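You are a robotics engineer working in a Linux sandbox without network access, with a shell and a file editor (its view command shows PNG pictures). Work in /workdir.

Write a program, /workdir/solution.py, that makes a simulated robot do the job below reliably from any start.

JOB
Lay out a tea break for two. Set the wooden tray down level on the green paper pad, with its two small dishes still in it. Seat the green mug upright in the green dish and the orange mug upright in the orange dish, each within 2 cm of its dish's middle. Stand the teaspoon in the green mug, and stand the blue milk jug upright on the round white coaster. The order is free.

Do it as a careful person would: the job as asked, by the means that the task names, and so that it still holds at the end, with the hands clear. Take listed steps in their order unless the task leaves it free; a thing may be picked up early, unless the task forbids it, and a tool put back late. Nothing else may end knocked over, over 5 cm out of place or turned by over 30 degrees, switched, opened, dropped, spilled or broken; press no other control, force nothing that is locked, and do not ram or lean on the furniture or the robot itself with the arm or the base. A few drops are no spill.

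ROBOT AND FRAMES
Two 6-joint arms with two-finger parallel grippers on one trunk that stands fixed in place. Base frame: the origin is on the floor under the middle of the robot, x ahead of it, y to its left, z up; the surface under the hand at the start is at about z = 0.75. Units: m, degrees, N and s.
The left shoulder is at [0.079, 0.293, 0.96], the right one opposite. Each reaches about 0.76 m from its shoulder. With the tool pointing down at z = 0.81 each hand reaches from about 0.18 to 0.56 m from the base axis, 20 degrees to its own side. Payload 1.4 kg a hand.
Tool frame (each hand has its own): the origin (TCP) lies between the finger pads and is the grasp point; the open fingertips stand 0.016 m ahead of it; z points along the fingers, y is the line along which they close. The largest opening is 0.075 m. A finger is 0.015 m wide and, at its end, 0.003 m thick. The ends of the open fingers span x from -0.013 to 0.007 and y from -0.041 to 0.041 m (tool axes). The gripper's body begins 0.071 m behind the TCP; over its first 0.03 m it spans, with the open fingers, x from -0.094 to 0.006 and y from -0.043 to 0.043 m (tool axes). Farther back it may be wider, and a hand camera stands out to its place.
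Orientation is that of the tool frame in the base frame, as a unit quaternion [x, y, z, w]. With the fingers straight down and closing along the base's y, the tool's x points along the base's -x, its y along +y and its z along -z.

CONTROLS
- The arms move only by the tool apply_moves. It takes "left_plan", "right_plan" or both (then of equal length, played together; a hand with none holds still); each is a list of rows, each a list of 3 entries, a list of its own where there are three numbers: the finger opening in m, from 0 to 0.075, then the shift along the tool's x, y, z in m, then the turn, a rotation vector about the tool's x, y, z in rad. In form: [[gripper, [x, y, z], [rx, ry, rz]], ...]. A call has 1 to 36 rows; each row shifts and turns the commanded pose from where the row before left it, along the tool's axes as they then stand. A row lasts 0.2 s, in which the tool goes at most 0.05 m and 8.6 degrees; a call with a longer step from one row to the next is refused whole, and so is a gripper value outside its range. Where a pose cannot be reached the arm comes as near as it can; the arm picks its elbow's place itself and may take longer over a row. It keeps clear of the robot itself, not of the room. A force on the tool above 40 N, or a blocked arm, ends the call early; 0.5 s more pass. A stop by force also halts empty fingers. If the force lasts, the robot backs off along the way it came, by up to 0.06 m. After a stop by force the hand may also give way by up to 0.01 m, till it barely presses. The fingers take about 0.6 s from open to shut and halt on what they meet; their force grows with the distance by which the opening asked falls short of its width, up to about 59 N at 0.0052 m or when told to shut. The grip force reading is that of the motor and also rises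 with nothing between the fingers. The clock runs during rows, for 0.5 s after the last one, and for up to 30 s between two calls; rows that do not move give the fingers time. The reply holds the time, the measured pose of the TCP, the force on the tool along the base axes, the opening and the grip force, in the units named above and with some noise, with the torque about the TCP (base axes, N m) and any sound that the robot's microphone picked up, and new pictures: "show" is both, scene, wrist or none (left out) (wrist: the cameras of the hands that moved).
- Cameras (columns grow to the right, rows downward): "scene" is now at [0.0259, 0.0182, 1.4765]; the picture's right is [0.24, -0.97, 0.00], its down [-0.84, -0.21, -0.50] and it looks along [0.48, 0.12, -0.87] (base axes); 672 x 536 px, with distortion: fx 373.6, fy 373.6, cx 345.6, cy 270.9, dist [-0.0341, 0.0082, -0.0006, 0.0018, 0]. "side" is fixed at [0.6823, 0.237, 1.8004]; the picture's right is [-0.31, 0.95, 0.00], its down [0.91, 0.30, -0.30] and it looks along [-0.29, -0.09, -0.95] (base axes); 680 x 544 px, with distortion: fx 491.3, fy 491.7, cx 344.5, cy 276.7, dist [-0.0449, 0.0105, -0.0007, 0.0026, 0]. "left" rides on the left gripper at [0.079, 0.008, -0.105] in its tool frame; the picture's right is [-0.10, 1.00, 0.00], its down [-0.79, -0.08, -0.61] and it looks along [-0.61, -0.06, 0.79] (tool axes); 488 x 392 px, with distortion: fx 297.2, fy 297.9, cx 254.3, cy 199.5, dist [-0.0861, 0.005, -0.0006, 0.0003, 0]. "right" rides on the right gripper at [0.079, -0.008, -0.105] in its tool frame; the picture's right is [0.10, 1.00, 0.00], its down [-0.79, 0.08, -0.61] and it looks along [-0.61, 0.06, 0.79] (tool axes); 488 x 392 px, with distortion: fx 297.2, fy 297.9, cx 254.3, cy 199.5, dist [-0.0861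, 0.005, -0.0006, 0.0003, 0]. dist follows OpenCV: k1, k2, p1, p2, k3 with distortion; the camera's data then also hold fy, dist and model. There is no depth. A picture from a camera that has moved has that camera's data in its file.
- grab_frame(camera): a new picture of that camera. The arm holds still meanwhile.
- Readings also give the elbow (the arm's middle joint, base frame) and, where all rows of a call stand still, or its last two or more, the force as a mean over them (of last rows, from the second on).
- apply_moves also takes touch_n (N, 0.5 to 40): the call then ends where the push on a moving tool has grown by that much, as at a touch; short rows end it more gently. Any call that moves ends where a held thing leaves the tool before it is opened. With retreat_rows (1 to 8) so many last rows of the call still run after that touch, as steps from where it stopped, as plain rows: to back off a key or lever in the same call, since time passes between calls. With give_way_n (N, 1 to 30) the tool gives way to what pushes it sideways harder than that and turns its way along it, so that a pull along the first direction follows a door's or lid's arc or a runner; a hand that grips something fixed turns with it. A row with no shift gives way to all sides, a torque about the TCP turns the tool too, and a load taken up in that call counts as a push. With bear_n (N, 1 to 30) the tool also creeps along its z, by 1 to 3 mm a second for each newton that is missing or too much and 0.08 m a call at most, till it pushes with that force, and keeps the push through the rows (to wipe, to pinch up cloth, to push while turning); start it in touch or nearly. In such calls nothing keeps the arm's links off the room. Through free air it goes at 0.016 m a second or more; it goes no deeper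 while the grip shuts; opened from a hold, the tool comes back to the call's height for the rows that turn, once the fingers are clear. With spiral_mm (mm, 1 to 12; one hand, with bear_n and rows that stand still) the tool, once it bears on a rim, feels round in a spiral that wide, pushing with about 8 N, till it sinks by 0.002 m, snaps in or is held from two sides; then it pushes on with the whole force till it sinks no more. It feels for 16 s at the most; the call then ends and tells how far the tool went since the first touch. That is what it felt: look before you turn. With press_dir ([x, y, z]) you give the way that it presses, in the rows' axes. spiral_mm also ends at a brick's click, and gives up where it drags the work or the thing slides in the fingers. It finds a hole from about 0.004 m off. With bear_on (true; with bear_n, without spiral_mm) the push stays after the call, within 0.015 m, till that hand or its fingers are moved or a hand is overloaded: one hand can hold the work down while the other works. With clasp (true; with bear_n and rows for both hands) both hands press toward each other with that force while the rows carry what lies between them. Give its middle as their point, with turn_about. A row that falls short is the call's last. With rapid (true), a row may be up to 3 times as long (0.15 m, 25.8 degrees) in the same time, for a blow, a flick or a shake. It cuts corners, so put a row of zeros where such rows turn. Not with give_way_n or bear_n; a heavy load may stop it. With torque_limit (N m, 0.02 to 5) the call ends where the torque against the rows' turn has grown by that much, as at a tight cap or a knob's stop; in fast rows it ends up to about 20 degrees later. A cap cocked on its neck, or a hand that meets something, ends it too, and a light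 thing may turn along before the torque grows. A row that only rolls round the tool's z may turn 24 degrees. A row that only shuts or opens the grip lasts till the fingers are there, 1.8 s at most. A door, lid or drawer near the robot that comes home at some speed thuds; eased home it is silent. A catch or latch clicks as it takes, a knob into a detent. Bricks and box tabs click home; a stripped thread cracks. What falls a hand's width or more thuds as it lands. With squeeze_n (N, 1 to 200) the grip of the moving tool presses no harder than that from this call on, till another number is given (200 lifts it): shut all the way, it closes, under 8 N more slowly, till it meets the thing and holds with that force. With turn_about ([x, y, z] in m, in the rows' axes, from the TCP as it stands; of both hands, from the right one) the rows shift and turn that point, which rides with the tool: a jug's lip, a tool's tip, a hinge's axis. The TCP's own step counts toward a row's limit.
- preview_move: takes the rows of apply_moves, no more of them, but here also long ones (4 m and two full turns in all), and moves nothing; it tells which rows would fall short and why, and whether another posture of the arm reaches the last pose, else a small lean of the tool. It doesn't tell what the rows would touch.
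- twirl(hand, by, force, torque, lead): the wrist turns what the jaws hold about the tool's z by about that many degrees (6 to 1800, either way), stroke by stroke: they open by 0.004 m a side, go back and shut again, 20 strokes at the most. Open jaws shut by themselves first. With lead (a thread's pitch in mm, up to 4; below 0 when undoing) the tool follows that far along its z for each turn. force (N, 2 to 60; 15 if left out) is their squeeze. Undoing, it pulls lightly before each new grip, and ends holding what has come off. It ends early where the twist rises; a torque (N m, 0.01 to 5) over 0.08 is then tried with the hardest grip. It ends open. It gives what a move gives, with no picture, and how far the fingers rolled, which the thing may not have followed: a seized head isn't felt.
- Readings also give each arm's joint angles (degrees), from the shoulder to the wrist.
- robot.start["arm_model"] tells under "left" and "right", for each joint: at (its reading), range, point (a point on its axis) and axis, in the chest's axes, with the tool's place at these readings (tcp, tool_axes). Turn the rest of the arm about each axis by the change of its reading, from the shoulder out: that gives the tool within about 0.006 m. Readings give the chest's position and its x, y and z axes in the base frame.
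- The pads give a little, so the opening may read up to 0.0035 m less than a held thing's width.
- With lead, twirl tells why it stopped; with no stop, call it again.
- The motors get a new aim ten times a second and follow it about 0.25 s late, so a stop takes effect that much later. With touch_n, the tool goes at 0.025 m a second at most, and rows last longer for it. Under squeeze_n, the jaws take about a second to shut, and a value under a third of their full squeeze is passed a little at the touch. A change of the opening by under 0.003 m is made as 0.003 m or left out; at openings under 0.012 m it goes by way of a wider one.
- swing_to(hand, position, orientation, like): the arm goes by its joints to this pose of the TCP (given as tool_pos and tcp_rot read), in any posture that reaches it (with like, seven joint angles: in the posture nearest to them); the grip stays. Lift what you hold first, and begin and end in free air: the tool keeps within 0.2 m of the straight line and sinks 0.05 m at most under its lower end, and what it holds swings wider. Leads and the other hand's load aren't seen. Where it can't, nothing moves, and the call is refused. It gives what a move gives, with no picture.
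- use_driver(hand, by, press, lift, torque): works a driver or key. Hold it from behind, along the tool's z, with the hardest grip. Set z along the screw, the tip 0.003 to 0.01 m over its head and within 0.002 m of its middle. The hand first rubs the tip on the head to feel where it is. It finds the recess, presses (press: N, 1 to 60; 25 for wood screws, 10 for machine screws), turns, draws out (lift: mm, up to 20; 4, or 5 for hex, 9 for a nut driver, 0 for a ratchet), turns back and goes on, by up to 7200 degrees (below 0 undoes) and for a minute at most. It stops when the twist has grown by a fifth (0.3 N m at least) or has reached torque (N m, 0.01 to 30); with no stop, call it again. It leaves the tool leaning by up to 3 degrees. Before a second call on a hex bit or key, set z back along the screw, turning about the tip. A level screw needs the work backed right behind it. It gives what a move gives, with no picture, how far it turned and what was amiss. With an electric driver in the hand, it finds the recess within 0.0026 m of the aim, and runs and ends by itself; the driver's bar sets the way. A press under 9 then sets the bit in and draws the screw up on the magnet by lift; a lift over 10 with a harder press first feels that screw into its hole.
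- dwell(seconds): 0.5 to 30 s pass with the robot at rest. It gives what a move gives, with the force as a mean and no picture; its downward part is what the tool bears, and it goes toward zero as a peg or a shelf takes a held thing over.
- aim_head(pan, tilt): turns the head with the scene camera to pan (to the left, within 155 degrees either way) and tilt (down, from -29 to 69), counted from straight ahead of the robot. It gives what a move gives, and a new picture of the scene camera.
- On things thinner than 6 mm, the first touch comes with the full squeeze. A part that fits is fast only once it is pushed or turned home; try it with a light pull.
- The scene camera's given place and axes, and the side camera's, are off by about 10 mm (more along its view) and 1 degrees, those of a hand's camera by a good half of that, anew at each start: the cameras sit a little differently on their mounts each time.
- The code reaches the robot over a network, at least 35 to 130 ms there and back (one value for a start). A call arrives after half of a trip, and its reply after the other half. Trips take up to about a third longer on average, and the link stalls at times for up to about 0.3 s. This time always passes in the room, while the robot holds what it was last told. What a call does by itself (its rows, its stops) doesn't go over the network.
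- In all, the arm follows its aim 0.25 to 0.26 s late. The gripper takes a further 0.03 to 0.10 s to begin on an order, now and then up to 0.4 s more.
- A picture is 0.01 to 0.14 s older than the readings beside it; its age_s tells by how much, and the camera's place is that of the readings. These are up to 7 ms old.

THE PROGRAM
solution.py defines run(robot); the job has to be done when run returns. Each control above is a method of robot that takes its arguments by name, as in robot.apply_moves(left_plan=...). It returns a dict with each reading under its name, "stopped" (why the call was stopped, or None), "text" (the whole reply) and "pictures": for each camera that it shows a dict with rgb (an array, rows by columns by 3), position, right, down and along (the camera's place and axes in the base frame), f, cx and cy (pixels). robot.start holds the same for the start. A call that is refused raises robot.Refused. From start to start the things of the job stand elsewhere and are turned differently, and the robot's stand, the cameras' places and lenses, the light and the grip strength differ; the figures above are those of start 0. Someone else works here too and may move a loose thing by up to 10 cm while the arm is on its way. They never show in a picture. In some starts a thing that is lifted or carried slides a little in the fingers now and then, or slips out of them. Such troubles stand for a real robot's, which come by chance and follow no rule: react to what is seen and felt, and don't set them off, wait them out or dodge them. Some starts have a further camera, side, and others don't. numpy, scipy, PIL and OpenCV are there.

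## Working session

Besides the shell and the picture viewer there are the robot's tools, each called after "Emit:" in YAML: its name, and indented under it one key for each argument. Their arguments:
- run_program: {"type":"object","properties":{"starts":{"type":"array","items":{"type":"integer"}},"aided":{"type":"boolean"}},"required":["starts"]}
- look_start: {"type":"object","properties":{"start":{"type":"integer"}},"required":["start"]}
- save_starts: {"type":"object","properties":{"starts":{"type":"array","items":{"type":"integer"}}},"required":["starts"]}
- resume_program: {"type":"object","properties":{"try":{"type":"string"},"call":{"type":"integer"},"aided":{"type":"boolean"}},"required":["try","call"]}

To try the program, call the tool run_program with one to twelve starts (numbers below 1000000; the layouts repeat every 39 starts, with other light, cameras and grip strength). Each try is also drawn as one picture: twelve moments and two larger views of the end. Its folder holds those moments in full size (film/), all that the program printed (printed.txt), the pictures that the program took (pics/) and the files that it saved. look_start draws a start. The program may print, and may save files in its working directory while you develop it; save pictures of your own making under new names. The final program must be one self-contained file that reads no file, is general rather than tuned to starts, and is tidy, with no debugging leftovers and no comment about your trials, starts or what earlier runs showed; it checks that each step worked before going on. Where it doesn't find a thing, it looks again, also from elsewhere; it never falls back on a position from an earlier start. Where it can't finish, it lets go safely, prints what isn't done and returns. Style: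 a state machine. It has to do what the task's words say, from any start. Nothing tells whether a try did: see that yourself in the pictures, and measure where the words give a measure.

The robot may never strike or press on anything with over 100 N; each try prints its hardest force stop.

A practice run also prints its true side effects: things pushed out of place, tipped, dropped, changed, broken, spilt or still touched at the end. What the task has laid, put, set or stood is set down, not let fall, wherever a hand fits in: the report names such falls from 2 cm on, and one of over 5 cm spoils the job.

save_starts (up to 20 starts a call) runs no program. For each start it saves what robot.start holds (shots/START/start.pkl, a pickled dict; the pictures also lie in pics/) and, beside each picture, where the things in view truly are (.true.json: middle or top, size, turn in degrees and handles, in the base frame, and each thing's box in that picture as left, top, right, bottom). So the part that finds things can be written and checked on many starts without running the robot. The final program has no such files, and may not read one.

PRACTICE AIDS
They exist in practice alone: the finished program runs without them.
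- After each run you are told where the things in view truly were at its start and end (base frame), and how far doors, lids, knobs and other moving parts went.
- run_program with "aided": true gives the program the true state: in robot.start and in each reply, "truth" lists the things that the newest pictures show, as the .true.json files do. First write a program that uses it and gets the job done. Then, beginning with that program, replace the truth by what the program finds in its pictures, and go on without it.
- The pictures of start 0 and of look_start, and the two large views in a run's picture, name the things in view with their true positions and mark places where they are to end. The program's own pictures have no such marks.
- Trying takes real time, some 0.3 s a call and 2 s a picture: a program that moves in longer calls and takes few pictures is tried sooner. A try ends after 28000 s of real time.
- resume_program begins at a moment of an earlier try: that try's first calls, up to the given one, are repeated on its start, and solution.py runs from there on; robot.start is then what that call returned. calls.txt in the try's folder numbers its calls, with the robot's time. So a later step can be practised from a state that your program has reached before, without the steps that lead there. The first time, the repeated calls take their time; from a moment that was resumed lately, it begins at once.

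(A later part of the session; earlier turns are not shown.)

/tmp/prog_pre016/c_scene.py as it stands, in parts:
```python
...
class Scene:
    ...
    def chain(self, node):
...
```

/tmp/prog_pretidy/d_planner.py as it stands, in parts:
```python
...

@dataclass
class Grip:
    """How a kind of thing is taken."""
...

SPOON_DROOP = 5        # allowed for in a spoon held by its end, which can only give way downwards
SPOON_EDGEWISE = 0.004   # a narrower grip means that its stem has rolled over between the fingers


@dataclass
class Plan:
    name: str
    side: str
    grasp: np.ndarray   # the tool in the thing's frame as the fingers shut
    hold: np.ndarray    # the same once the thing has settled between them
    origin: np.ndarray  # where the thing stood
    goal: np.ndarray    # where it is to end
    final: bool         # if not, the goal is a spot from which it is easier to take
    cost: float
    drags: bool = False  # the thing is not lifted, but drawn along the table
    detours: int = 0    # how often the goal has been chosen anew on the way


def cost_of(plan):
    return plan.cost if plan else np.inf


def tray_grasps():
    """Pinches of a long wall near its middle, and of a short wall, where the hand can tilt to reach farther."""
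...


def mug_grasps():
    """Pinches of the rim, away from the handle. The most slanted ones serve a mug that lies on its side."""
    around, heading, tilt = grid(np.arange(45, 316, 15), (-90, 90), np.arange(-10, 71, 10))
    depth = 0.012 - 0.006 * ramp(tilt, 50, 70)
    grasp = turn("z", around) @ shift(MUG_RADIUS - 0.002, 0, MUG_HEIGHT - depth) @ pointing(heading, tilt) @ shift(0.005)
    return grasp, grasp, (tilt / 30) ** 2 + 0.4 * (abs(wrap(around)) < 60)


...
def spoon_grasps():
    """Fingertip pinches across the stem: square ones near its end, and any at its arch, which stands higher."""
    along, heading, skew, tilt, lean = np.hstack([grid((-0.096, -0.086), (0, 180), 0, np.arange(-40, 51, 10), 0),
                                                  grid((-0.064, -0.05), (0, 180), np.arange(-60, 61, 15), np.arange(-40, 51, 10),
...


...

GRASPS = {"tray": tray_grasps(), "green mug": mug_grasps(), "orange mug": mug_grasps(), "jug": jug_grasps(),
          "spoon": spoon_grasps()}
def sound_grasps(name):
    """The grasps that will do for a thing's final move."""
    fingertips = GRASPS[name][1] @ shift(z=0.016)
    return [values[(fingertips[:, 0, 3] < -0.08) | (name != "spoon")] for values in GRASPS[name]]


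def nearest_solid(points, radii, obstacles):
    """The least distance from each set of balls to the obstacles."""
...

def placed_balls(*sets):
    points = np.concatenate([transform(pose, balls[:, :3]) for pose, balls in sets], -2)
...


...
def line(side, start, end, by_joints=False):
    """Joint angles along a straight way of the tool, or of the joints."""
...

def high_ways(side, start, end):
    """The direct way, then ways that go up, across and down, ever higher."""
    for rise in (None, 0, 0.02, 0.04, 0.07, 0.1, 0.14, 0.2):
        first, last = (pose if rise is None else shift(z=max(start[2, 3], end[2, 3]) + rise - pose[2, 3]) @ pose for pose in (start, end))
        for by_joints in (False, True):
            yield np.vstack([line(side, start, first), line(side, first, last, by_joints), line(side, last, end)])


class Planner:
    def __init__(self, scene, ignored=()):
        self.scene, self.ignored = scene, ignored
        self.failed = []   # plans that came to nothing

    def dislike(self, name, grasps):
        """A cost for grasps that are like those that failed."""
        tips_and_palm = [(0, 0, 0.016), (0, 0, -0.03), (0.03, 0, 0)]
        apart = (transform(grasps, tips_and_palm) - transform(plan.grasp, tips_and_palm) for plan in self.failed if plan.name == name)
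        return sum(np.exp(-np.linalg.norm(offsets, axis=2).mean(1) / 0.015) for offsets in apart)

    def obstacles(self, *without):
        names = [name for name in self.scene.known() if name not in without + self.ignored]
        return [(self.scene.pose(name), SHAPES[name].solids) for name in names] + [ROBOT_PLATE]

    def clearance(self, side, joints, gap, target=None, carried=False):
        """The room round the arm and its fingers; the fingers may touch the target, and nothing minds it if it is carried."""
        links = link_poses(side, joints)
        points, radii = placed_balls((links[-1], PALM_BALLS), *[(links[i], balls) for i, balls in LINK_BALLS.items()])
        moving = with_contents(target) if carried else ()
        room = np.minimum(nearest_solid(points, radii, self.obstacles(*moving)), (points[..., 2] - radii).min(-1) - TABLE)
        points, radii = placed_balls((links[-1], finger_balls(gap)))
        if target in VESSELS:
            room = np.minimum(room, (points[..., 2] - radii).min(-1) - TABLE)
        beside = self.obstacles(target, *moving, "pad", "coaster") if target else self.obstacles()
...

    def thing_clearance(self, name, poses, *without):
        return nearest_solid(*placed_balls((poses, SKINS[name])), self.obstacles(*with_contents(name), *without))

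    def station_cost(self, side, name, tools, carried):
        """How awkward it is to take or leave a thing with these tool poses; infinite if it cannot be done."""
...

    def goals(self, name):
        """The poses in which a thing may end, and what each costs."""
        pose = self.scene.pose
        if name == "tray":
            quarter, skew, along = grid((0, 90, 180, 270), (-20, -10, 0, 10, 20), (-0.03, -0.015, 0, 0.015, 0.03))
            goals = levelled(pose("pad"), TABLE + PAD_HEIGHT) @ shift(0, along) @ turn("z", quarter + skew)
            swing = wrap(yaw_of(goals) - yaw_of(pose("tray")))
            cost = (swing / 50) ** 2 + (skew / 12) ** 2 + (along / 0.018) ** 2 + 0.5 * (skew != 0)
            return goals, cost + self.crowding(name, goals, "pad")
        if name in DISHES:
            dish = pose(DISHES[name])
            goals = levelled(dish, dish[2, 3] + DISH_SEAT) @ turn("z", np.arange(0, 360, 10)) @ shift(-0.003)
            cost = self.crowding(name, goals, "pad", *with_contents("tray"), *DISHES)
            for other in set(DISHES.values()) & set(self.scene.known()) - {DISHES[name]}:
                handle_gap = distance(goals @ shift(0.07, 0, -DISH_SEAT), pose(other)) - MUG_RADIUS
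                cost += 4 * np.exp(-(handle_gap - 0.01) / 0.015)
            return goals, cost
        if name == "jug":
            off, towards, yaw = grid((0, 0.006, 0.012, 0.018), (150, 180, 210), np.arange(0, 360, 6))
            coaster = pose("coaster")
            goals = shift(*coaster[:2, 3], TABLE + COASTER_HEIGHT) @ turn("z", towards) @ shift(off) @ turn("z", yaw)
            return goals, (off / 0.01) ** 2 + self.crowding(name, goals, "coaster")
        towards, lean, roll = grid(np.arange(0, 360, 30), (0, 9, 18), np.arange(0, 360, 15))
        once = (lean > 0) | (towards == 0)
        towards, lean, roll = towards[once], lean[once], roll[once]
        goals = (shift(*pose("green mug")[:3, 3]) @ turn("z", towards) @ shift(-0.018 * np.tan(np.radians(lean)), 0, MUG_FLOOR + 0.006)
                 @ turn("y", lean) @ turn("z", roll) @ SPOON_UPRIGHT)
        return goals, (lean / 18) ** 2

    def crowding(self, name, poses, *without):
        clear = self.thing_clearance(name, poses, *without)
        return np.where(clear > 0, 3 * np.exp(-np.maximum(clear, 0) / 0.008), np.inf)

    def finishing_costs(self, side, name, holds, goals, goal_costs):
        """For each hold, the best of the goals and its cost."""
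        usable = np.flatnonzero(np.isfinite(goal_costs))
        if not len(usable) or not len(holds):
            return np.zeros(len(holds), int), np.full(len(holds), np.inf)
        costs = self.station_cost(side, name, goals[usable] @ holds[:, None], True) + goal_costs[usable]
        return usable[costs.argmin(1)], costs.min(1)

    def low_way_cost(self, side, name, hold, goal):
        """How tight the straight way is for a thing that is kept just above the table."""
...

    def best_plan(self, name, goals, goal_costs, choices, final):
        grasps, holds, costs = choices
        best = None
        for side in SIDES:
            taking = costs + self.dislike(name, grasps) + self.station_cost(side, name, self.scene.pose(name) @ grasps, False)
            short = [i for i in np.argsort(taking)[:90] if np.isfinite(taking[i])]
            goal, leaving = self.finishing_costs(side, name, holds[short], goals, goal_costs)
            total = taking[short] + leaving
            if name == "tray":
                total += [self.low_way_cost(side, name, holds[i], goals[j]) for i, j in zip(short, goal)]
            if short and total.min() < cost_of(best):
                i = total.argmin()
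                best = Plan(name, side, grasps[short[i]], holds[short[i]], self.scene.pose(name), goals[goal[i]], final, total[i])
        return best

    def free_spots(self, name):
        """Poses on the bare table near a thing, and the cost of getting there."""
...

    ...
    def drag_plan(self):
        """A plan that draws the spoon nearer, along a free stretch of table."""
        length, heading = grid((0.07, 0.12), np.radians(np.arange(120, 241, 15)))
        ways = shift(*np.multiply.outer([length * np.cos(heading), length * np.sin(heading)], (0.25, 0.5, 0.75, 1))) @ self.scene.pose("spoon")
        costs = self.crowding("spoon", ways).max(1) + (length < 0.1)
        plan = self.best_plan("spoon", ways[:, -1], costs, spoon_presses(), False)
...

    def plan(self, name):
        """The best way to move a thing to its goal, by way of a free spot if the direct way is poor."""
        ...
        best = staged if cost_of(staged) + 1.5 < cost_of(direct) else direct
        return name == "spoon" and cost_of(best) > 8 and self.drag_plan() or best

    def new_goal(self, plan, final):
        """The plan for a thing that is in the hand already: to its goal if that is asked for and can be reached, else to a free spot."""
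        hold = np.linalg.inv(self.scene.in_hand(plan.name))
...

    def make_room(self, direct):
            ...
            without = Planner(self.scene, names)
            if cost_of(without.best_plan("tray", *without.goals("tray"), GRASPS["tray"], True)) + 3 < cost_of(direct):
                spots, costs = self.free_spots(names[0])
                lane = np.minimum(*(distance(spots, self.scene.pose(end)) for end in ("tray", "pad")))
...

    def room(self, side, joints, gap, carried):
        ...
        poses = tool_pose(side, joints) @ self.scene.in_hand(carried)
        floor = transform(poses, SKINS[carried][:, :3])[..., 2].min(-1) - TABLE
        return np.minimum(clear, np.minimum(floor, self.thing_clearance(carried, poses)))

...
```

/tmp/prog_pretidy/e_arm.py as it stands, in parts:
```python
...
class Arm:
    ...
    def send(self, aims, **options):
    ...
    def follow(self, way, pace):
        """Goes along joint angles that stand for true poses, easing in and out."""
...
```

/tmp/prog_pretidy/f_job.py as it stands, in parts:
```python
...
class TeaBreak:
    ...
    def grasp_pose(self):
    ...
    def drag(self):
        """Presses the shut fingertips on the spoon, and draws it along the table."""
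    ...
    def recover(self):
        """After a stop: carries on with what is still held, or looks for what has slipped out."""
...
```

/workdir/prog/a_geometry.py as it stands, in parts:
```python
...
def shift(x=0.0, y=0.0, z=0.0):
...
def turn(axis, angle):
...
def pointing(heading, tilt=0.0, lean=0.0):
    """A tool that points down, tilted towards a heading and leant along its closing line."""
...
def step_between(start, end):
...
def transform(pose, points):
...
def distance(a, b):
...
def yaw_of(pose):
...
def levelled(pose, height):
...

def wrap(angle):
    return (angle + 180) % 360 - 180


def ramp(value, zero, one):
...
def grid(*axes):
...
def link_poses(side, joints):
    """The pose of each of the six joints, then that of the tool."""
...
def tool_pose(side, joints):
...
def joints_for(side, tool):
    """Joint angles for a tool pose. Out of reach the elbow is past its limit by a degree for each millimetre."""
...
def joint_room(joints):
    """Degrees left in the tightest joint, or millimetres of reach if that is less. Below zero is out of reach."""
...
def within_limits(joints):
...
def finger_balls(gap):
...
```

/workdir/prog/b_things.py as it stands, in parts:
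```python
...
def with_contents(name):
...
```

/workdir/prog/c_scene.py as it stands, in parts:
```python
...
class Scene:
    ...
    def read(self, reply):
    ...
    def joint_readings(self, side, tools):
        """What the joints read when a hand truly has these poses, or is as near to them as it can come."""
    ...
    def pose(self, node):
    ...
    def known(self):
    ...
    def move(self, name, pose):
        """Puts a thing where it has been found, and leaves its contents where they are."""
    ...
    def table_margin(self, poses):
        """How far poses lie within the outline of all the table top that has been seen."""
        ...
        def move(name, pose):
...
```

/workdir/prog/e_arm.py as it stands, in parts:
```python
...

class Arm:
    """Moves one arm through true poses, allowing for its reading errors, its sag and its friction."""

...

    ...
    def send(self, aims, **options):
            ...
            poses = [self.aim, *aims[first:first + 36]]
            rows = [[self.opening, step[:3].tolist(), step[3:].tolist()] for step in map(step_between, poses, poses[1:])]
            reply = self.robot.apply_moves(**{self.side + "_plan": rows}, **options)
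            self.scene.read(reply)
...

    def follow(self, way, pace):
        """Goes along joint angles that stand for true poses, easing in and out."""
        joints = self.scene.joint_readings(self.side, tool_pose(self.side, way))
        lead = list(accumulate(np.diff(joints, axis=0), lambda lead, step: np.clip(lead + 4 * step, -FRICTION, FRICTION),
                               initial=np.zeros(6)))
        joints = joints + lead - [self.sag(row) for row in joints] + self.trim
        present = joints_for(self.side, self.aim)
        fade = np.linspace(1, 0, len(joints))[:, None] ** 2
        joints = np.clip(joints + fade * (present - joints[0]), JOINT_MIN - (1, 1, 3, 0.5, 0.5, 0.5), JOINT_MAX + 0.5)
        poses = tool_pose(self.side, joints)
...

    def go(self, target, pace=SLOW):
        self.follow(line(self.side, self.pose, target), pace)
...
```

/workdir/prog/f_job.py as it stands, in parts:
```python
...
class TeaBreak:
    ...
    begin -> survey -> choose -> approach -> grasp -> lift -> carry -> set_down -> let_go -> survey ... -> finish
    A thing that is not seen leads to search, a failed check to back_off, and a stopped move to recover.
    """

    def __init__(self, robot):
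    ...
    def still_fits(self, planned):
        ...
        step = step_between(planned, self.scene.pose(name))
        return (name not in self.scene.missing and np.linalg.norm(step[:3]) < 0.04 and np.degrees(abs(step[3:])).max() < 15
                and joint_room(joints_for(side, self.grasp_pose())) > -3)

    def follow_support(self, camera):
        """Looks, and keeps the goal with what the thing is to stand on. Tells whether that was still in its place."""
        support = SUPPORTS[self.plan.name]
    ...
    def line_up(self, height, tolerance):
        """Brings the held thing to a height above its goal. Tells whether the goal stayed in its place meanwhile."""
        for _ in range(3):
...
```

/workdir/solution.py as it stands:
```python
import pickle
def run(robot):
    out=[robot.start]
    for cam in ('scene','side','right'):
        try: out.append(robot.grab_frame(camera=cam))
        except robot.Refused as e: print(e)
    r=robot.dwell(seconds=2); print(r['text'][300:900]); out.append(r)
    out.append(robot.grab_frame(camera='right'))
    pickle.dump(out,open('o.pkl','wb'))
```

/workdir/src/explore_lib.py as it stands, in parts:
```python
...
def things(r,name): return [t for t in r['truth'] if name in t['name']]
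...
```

```bash
cd /workdir && python3 - <<'E'
import sys; sys.path.insert(0,'tools')
from ed import *
between('d','SPOON_DROOP = 5','@dataclass\nclass Plan','''SPOON_DROOP = 5          # allowed for in a spoon held by its end, which can only give way downwards
SPOON_EDGEWISE = 0.004   # a narrower grip means that its stem has rolled over between the fingers
TIP_LEAD = 0.016         # how far the fingertips stand ahead of the tool's origin


''')
between('d','    name: str\n    side: str','def cost_of','''    name: str
    side: str
    grasp: np.ndarray     # the tool in the thing's frame as the fingers shut
    hold: np.ndarray      # the same once the thing has settled between them
    origin: np.ndarray    # where the thing stood
    goal: np.ndarray      # where it is to end
    final: bool           # if not, the goal is a spot from which it is easier to take
    cost: float
    drags: bool = False   # the thing is not lifted, but drawn along the table
    detours: int = 0      # how often the goal has been chosen anew on the way


''')
between('d','def tray_grasps():','def mug_grasps','''# Each of these gives a batch of grasps, the holds that they settle into, and their costs.

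def tray_grasps():
    """Pinches of a long wall near its middle, and of a short wall, where the hand can tilt to reach farther."""
    wall, along, heading, tilt, lean = grid((0, 180), (-0.012, 0, 0.012), (-90, 90), np.arange(-10, 56, 5), (0, 2, 4))
    tips = turn("z", wall) @ shift(0.003 - TRAY_HALF[0], along, TRAY_FLOOR + 0.007)
    hold = pointing(heading, tilt) @ shift(z=-TIP_LEAD)
    long_walls = tips @ turn("y", -lean) @ hold, tips @ hold, 0.25 * lean + 40 * abs(along) + (tilt / 45) ** 2
    wall, along, heading, tilt = grid((-1, 1), np.arange(-0.05, 0.021, 0.005), (0, 180), np.arange(20, 56, 5))
    tips = shift(along, wall * (TRAY_HALF[1] - 0.003), TRAY_FLOOR + 0.005 + 0.005 * np.sin(np.radians(tilt)))
    hold = turn("z", heading) @ tips @ pointing(0, tilt) @ shift(z=-TIP_LEAD)
    short_walls = hold, hold, 1.5 + ((along - 0.01) / 0.035) ** 2 + ((tilt - 40) / 30) ** 2
    return tuple(map(np.concatenate, zip(long_walls, short_walls)))


''')
sub('d','''    depth = 0.012 - 0.006 * ramp(tilt, 50, 70)
    grasp = turn("z", around) @ shift(MUG_RADIUS - 0.002, 0, MUG_HEIGHT - depth) @ pointing(heading, tilt) @ shift(0.005)
''','''    rim = turn("z", around) @ shift(MUG_RADIUS - 0.002, 0, MUG_HEIGHT - 0.012 + 0.006 * ramp(tilt, 50, 70))
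    grasp = rim @ pointing(heading, tilt) @ shift(0.005)
''')
between('d','    along, heading, skew, tilt, lean = np.hstack','GRASPS = {','''    tilts = np.arange(-40, 51, 10)
    at_end = grid((-0.096, -0.086), (0, 180), 0, tilts, 0)
    at_arch = grid((-0.064, -0.05), (0, 180), np.arange(-60, 61, 15), tilts, (-20, -12, -6, 0, 6, 12, 20))
    along, heading, skew, tilt, lean = np.hstack([at_end, at_arch])
    tips = transform(pointing(0, tilt, lean), [(x, y, 0) for x in (0.0054, -0.008) for y in (-0.006, 0.006)])
    seat = shift(along, 0, 0.001 - tips[..., 2].min(1))
    hold = pointing(heading, tilt, lean) @ shift(z=-TIP_LEAD)
    cost = (skew / 22) ** 2 + (lean / 8) ** 2 + 0.6 * (tilt / 45) ** 2
    cost += 0.2 * (along == -0.096) + 0.8 * (along == -0.05)
    droop = -SPOON_DROOP * (along < -0.08)
    return seat @ turn("z", skew) @ hold, seat @ turn("y", droop) @ hold, cost


def spoon_presses():
    """The shut fingertips set on the bowl or on the end of the stem. Rolled on its side, the hand reaches farther."""
    along, heading, tilt, roll = grid((0, SPOON_END + 0.012), np.arange(0, 360, 10), (40, 45, 50, 55),
                                      (-75, -50, 0, 50, 75))
    attitude = pointing(heading, tilt) @ turn("z", roll)
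    corners = transform(attitude, [(x, y, TIP_LEAD) for x in (0.0054, -0.008) for y in (-0.003, 0.003)])
    lowest = corners[np.arange(len(corners)), corners[..., 2].argmin(1)]
    x, y, _ = ((lowest + corners.mean(1)) / 2).T
    press = shift(along - x, -y, 0.004 - lowest[:, 2]) @ attitude
    return press, press, 1.0 * (along != 0) + (tilt / 50) ** 2 + 0.5 * (roll / 75) ** 2


''')
sub('d','''    """The grasps that will do for a thing's final move."""
    fingertips = GRASPS[name][1] @ shift(z=0.016)
''','''    """The grasps that will do for a thing's final move; the spoon only goes into the mug if it is held by its end."""
    fingertips = GRASPS[name][1] @ shift(z=TIP_LEAD)
''')
between('d','def high_ways','    def obstacles','''def high_ways(side, start, end):
    """The direct way, then ways that go up, across and down, ever higher."""
    top = max(start[2, 3], end[2, 3])
    raised = [[at_height(pose, top + rise) for pose in (start, end)] for rise in (0, 0.02, 0.04, 0.07, 0.1, 0.14, 0.2)]
    for (first, last), by_joints in product([(start, end), *raised], (False, True)):
        yield np.vstack([line(side, start, first), line(side, first, last, by_joints), line(side, last, end)])


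def level_ways(side, start, end, height):
    """Tool poses at one height between two poses, straight and bowed to all sides, each with how far it is bowed."""
    bows = (0, -0.05, 0.05, -0.11, 0.11)
    for by_joints in (False, True):
        straight = tool_pose(side, line(side, at_height(start, height), at_height(end, height), by_joints))
        bulge = np.sin(np.linspace(0, np.pi, len(straight)))
        for x, y in product(bows, bows):
            yield at_height(shift(x * bulge, y * bulge) @ straight, height), np.hypot(x, y)


class Planner:
    """Picks the hand, the grasp and the goal that cost least, and finds ways that keep clear of things."""

    def __init__(self, scene, ignored=()):
        self.scene, self.ignored = scene, ignored
        self.failed = []   # plans that came to nothing

    def dislike(self, name, grasps):
        """A cost for grasps that are like those that failed."""
        marks = [(0, 0, TIP_LEAD), (0, 0, -0.03), (0.03, 0, 0)]
        apart = (transform(grasps, marks) - transform(plan.grasp, marks) for plan in self.failed if plan.name == name)
        return sum(np.exp(-np.linalg.norm(offsets, axis=2).mean(1) / 0.015) for offsets in apart)

''')
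sub('a','''def wrap(angle):''','''def at_height(pose, height):
    return shift(z=height - pose[..., 2, 3]) @ pose


def wrap(angle):''')
between('d','''        """The room round the arm and its fingers;''','    def thing_clearance','''        """The room round the arm. The fingers may touch the target, and so may the rest of the arm if it is carried."""
        links = link_poses(side, joints)
        moving = with_contents(target) if carried else ()
        points, radii = placed_balls((links[-1], PALM_BALLS), *[(links[i], balls) for i, balls in LINK_BALLS.items()])
        room = np.minimum(nearest_solid(points, radii, self.obstacles(*moving)), above_table(points, radii))
        points, radii = placed_balls((links[-1], finger_balls(gap)))
        if target in VESSELS:
            room = np.minimum(room, above_table(points, radii))
        beside = self.obstacles(target, *moving, "pad", "coaster") if target else self.obstacles()
        return np.minimum(room, nearest_solid(points, radii, beside))

''')
sub('d','''def placed_balls(*sets):''','''def above_table(points, radii):
    return (points[..., 2] - radii).min(-1) - TABLE


def placed_balls(*sets):''')
between('d','    def goals(self, name):','    def crowding','''    def goals(self, name):
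        """The poses in which a thing may end, and what each costs."""
        if name in DISHES:
            return self.mug_goals(name)
        return {"tray": self.tray_goals, "jug": self.jug_goals, "spoon": self.spoon_goals}[name]()

    def tray_goals(self):
        quarter, skew, along = grid((0, 90, 180, 270), (-20, -10, 0, 10, 20), (-0.03, -0.015, 0, 0.015, 0.03))
        goals = levelled(self.scene.pose("pad"), TABLE + PAD_HEIGHT) @ shift(0, along) @ turn("z", quarter + skew)
        swing = wrap(yaw_of(goals) - yaw_of(self.scene.pose("tray")))
        cost = (swing / 50) ** 2 + (skew / 12) ** 2 + (along / 0.018) ** 2 + 0.5 * (skew != 0)
        return goals, cost + self.crowding("tray", goals, "pad")

    def mug_goals(self, name):
        """In the dish, with the handle away from the other dish."""
        dish = self.scene.pose(DISHES[name])
        goals = levelled(dish, dish[2, 3] + DISH_SEAT) @ turn("z", np.arange(0, 360, 10)) @ shift(-0.003)
        cost = self.crowding(name, goals, "pad", *with_contents("tray"), *DISHES)
        for other in set(DISHES.values()) & set(self.scene.known()) - {DISHES[name]}:
            handle_gap = distance(goals @ shift(0.07, 0, -DISH_SEAT), self.scene.pose(other)) - MUG_RADIUS
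            cost += 4 * np.exp(-(handle_gap - 0.01) / 0.015)
        return goals, cost

    def jug_goals(self):
        """In the coaster's middle, or a little nearer to the robot."""
        off, towards, yaw = grid((0, 0.006, 0.012, 0.018), (150, 180, 210), np.arange(0, 360, 6))
        middle = shift(*self.scene.pose("coaster")[:2, 3], TABLE + COASTER_HEIGHT)
        goals = middle @ turn("z", towards) @ shift(off) @ turn("z", yaw)
        return goals, (off / 0.01) ** 2 + self.crowding("jug", goals, "coaster")

    def spoon_goals(self):
        """Upright or nearly so, with the tip just above the mug's floor."""
        towards, lean, roll = grid(np.arange(0, 360, 30), (0, 9, 18), np.arange(0, 360, 15))
        once = (lean > 0) | (towards == 0)
        towards, lean, roll = towards[once], lean[once], roll[once]
        tip = turn("z", towards) @ shift(-0.018 * np.tan(np.radians(lean)), 0, MUG_FLOOR + 0.006)
        goals = shift(*self.scene.pose("green mug")[:3, 3]) @ tip @ turn("y", lean) @ turn("z", roll) @ SPOON_UPRIGHT
        return goals, (lean / 18) ** 2

''')
between('d','    def best_plan(self','    def free_spots','''    def best_plan(self, name, goals, goal_costs, choices, final):
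        grasps, holds, costs = choices
        best, origin = None, self.scene.pose(name)
        for side in SIDES:
            taking = costs + self.dislike(name, grasps) + self.station_cost(side, name, origin @ grasps, False)
            short = [i for i in np.argsort(taking)[:90] if np.isfinite(taking[i])]
            goal, leaving = self.finishing_costs(side, name, holds[short], goals, goal_costs)
            total = taking[short] + leaving
            if name == "tray":
                total += [self.low_way_cost(side, name, holds[i], goals[j]) for i, j in zip(short, goal)]
            if short and total.min() < cost_of(best):
                i = total.argmin()
                best = Plan(name, side, grasps[short[i]], holds[short[i]], origin, goals[goal[i]], final, total[i])
        return best

''')
sub('d','''        ways = shift(*np.multiply.outer([length * np.cos(heading), length * np.sin(heading)], (0.25, 0.5, 0.75, 1))) @ self.scene.pose("spoon")
''','''        x, y = np.multiply.outer([length * np.cos(heading), length * np.sin(heading)], (0.25, 0.5, 0.75, 1))
        ways = shift(x, y) @ self.scene.pose("spoon")
''')
sub('d','''        return name == "spoon" and cost_of(best) > 8 and self.drag_plan() or best
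''','''        if name == "spoon" and cost_of(best) > 8:
            return self.drag_plan() or best
        return best
''')
sub('d','''        """The plan for a thing that is in the hand already: to its goal if that is asked for and can be reached, else to a free spot."""''',
'''        """The plan for a thing in the hand: to its goal if that is asked for and in reach, else to a free spot."""''')
sub('d','''            if cost_of(without.best_plan("tray", *without.goals("tray"), GRASPS["tray"], True)) + 3 < cost_of(direct):
''','''            if cost_of(without.best_plan("tray", *without.tray_goals(), GRASPS["tray"], True)) + 3 < cost_of(direct):
''')
s=open('prog/d_planner.py').read(); i=s.index("        floor = transform(poses, SKINS[carried]")
s=s[:i]+'''        floor = above_table(*placed_balls((poses, SKINS[carried])))
        return np.minimum(clear, np.minimum(floor, self.thing_clearance(carried, poses)))

    def rises_needed(self, side, tools, gap, name, wanted):
        """How far each tool pose must be raised for a carried thing to pass over what is there."""
        rises = np.arange(0, 0.17, 0.0075)
        raised = shift(z=rises[:, None]) @ tools
        room = self.room(side, within_limits(joints_for(side, raised)), gap, name)
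        room[-1] = np.inf
        # Aiming at twice the room, less half of it in height, also lifts the thing where it passes close by another.
        return np.maximum(*(rises[np.argmax(room > wanted(raised, most), 0)] + 0.015 - most for most in (0.015, 0.03)))

    def low_ways(self, side, start, end, gap, name, wanted):
        """Ways that keep a vessel just above what is below it, so that a slip does little harm; the best first."""
        bottom, ways = min(start[2, 3], end[2, 3]), []
        for tools, bow in level_ways(side, start, end, bottom):
            along = np.r_[0, np.cumsum(distance(tools[1:], tools[:-1]))]
            too_long = ways and along[-1] > ways[0][0]
            if too_long or bow and self.scene.table_margin(tools[1:-1]).min(initial=1) < 0.06:
                continue
            need = self.rises_needed(side, tools, gap, name, wanted)
            need[[0, -1]] = start[2, 3] - bottom, end[2, 3] - bottom
            height = (need - 0.6 * abs(along[:, None] - along)).max(1)
            tools = shift(z=height) @ tools
            joints = joints_for(side, tools)
            if joint_room(joints[1:-1]).min(initial=0) >= min(0, joint_room(joints[[0, -1]]).min()):
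                way = np.vstack([line(side, start, tools[0]), within_limits(joints), line(side, tools[-1], end)])
                ways.append((np.diff(along) @ (1 + (height[1:] / 0.04) ** 2), way))
                ways.sort(key=lambda entry: entry[0])
        return [way for _, way in ways]

    def route(self, side, start, end, gap, carried=None):
        """Joint angles from one tool pose to another: the first way that is clear, or else the clearest."""
        at_ends = self.room(side, within_limits(joints_for(side, np.array([start, end]))), gap, carried).min()

        def wanted(tools, most=0.014 if carried else 0.035):
            """The room asked for, which is less near the ends if those are tight themselves."""
            return np.minimum(at_ends - 0.003 + 0.3 * np.minimum(distance(tools, start), distance(tools, end)), most)

        low = self.low_ways(side, start, end, gap, carried, wanted) if carried in VESSELS else []
        best, best_margin = None, -np.inf
        for way in chain(low, high_ways(side, start, end)):
            if abs(np.diff(way, axis=0)).max() < 12:
                margin = (self.room(side, way, gap, carried) - wanted(tool_pose(side, way))).min()
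                if margin >= 0:
                    return way
                if margin > best_margin:
                    best, best_margin = way, margin
        return best
'''
open('prog/d_planner.py','w').write(s)
# ---- e
sub('e','''            rows = [[self.opening, step[:3].tolist(), step[3:].tolist()] for step in map(step_between, poses, poses[1:])]
''','''            steps = map(step_between, poses, poses[1:])
            rows = [[self.opening, step[:3].tolist(), step[3:].tolist()] for step in steps]
''')
between('e','    def follow(self, way, pace):','    def go(self','''    def follow(self, way, pace):
        """Goes along joint angles that stand for true poses."""
        joints = self.scene.joint_readings(self.side, tool_pose(self.side, way))
        joints = joints + friction_lead(joints) - [self.sag(row) for row in joints] + self.trim
        fade = np.linspace(1, 0, len(joints))[:, None] ** 2
        joints += fade * (joints_for(self.side, self.aim) - joints[0])
        self.send(eased(self.side, np.clip(joints, JOINT_MIN - (1, 1, 3, 0.5, 0.5, 0.5), JOINT_MAX + 0.5), pace))

''')
sub('e','''class Arm:
''','''def friction_lead(joints):
    """By how much each joint's command must run ahead along a way."""
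    def next_lead(lead, step):
        return np.clip(lead + 4 * step, -FRICTION, FRICTION)

    return np.array(list(accumulate(np.diff(joints, axis=0), next_lead, initial=np.zeros(6))))


def eased(side, joints, pace):
    """A tool pose for each row of a move along a way, easing in and out."""
    poses = tool_pose(side, joints)
    steps = np.array([step_between(a, b) for a, b in zip(poses, poses[1:])])
    rows = np.r_[0, np.cumsum(np.max([np.linalg.norm(steps[:, :3], axis=1) / pace[0],
                                      np.degrees(np.linalg.norm(steps[:, 3:], axis=1)) / pace[1],
                                      abs(np.diff(joints, axis=0)).max(1) / 9], axis=0) + 1e-6)]
    count = int(rows[-1]) + (3 if rows[-1] > 2 else 1)
    speed = np.minimum(np.minimum(np.arange(1, count + 1), np.arange(count, 0, -1)) / 3, 1)
    times = np.cumsum(np.r_[speed, np.zeros(RESTING_ROWS)]) / speed.sum() * rows[-1]
    return tool_pose(side, np.transpose([np.interp(times, rows, angle) for angle in joints.T]))


class Arm:
''')
# ---- f
sub('f','''        """Looks, and keeps the goal with what the thing is to stand on. Tells whether that was still in its place."""''','''        """Looks, and keeps the goal with what the thing is to stand on. Tells whether that was still in its place."""''')
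sub('f','''        """Brings the held thing to a height above its goal. Tells whether the goal stayed in its place meanwhile."""''','''        """Brings the held thing to a height above its goal. Tells whether the goal stayed in its place meanwhile."""''')
sub('f','''        return (name not in self.scene.missing and np.linalg.norm(step[:3]) < 0.04 and np.degrees(abs(step[3:])).max() < 15
                and joint_room(joints_for(side, self.grasp_pose())) > -3)
''','''        unmoved = np.linalg.norm(step[:3]) < 0.04 and np.degrees(abs(step[3:])).max() < 15
        return name not in self.scene.missing and unmoved and joint_room(joints_for(side, self.grasp_pose())) > -3
''')
sub('f','''    A thing that is not seen leads to search, a failed check to back_off, and a stopped move to recover.
''','''    A thing that is not seen leads to search, a failed check to back_off, and a stopped move to recover.
    A spoon that no hand can take where it lies goes from approach to drag.
''')
E
awk 'length>120{print FILENAME":"FNR": "$0}' prog/*.py; tools/build.sh; cat tools/testroute.py | head -30
```

```text
1848 lines
from dev import *
S=load('abd')
exec(open('tools/testplan.py').read().split("def ang")[0].split("S=load('abd')")[1])
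Fake.table_margin=lambda s,p: p[:,0,3]-.15
Fake.in_hand=lambda s,n: s.hand
ns=list(map(int,sys.argv[1:])); ims=[]
px=lambda X: np.c_[(.6-X[:,1])*400,(.85-X[:,0])*400].astype(int)
for n in ns:
    sc=Fake(true_poses(S,truth(n))); P=S.Planner(sc); out=[]; im=np.full((300,480,3),255,np.uint8)
    for name in ('tray','green mug','orange mug','jug'):
        for k in range(3):
            p=P.plan(name)
            if p is None: break
            if p.name!='tray':
                sc.hand=np.linalg.inv(p.hold); up=S.shift(z=S.GRIPS[p.name].lift); t0=time.time()
                way=P.route(p.side,up@sc.pose(p.name)@p.hold,up@p.goal@p.hold,.007,p.name); dt=time.time()-t0
                T=S.tool_pose(p.side,way)@sc.hand; h=T[:,2,3]-.75; ds=S.distance(T[1:],T[:-1])
                out.append('%s len%d mean%d max%d tilt%d room%d %.1fs'%(p.name[:3],ds.sum()*1000,ds@h[1:]/ds.sum()*1000,h.max()*1000,S.tilt_of(T).max(),P.room(p.side,way,.007,p.name).min()*1000,dt))
                for q,z in zip(px(T[:,:3,3]),h): cv2.circle(im,tuple(q),2,cv2.applyColorMap(np.uint8([[np.clip((z-.02)/.08,0,1)*255]]),cv2.COLORMAP_JET)[0,0].tolist(),-1)
                cv2.circle(im,tuple(px(p.origin[None,:3,3])[0]),15,{'g':(0,160,0),'o':(0,140,255),'j':(255,0,0)}[p.name[0]],1)
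            sc.move(p.name,p.goal)
            if p.final: break
    for k,T in sc.W.items():
        for _,ps in S.SHAPES[k].parts:
            for q in ps: cv2.polylines(im,[cv2.convexHull(px(S.transform(T,q)))],True,(90,90,90))
    ims.append(im); print(n,' | '.join(out),flush=True)
mont(ims,'out/m1.png',4,1,ns)
```

```bash
cd /workdir; ls; ls tools prog src; wc -l prog/* solution.py; cat tools/build.sh
```

```text
out
pics
prog
runs
shots
solution.py
src
start0
tools
prog:
a_geometry.py
b_things.py
c_scene.py
d_planner.py
e_arm.py
f_job.py

src:
core0.py
devlog.py
dragtest.py
drop.py
e1.py
e2.py
explore_lib.py
kin.py
spoononly.py
stub_scene.py

tools:
aims.py
before.py
bo.sh
build.sh
bundle.py
calib.py
calls.py
cmpheld.py
col.py
colstat.py
common.py
crops.py
dev.py
ed.py
evalfit.py
evalspoon.py
evalstem.py
fric.py
handerr.py
handshape.py
hard.py
inmugpics.py
judgeset.py
judgestat.py
kin0.py
lifts.py
lifts2.py
mont.py
notes.sh
nt.sh
play.py
playplot.py
redo.py
roll.py
rollfit.py
show.py
slips.py
sp.py
sperr.py
sphand.py
spooncarry.py
spoonend.py
spoonpics.py
spoonrel.py
st.py
strip.py
summ.py
summ2.py
sysid.py
t.py
testfind.py
testfirst.py
testheld.py
testlying.py
testplan.py
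testroute.py
track.py
   181 prog/a_geometry.py
   194 prog/b_things.py
   650 prog/c_scene.py
   414 prog/d_planner.py
   103 prog/e_arm.py
   300 prog/f_job.py
  1848 solution.py
  3690 total
#!/bin/bash
cd /workdir; python3 - "$@" <<'P'
import sys,glob
s='\n\n'.join(open(f).read().strip('\n')+'\n' for f in sorted(glob.glob('prog/*.py')))
if sys.argv[1:2]==['dev']: s+=open('src/devlog.py').read()
for x in sys.argv[2:]: s+='\n'+open(f'src/{x}.py').read()
open('solution.py','w').write(s); compile(s,'s','exec'); print(len(s.splitlines()),'lines')
P
```

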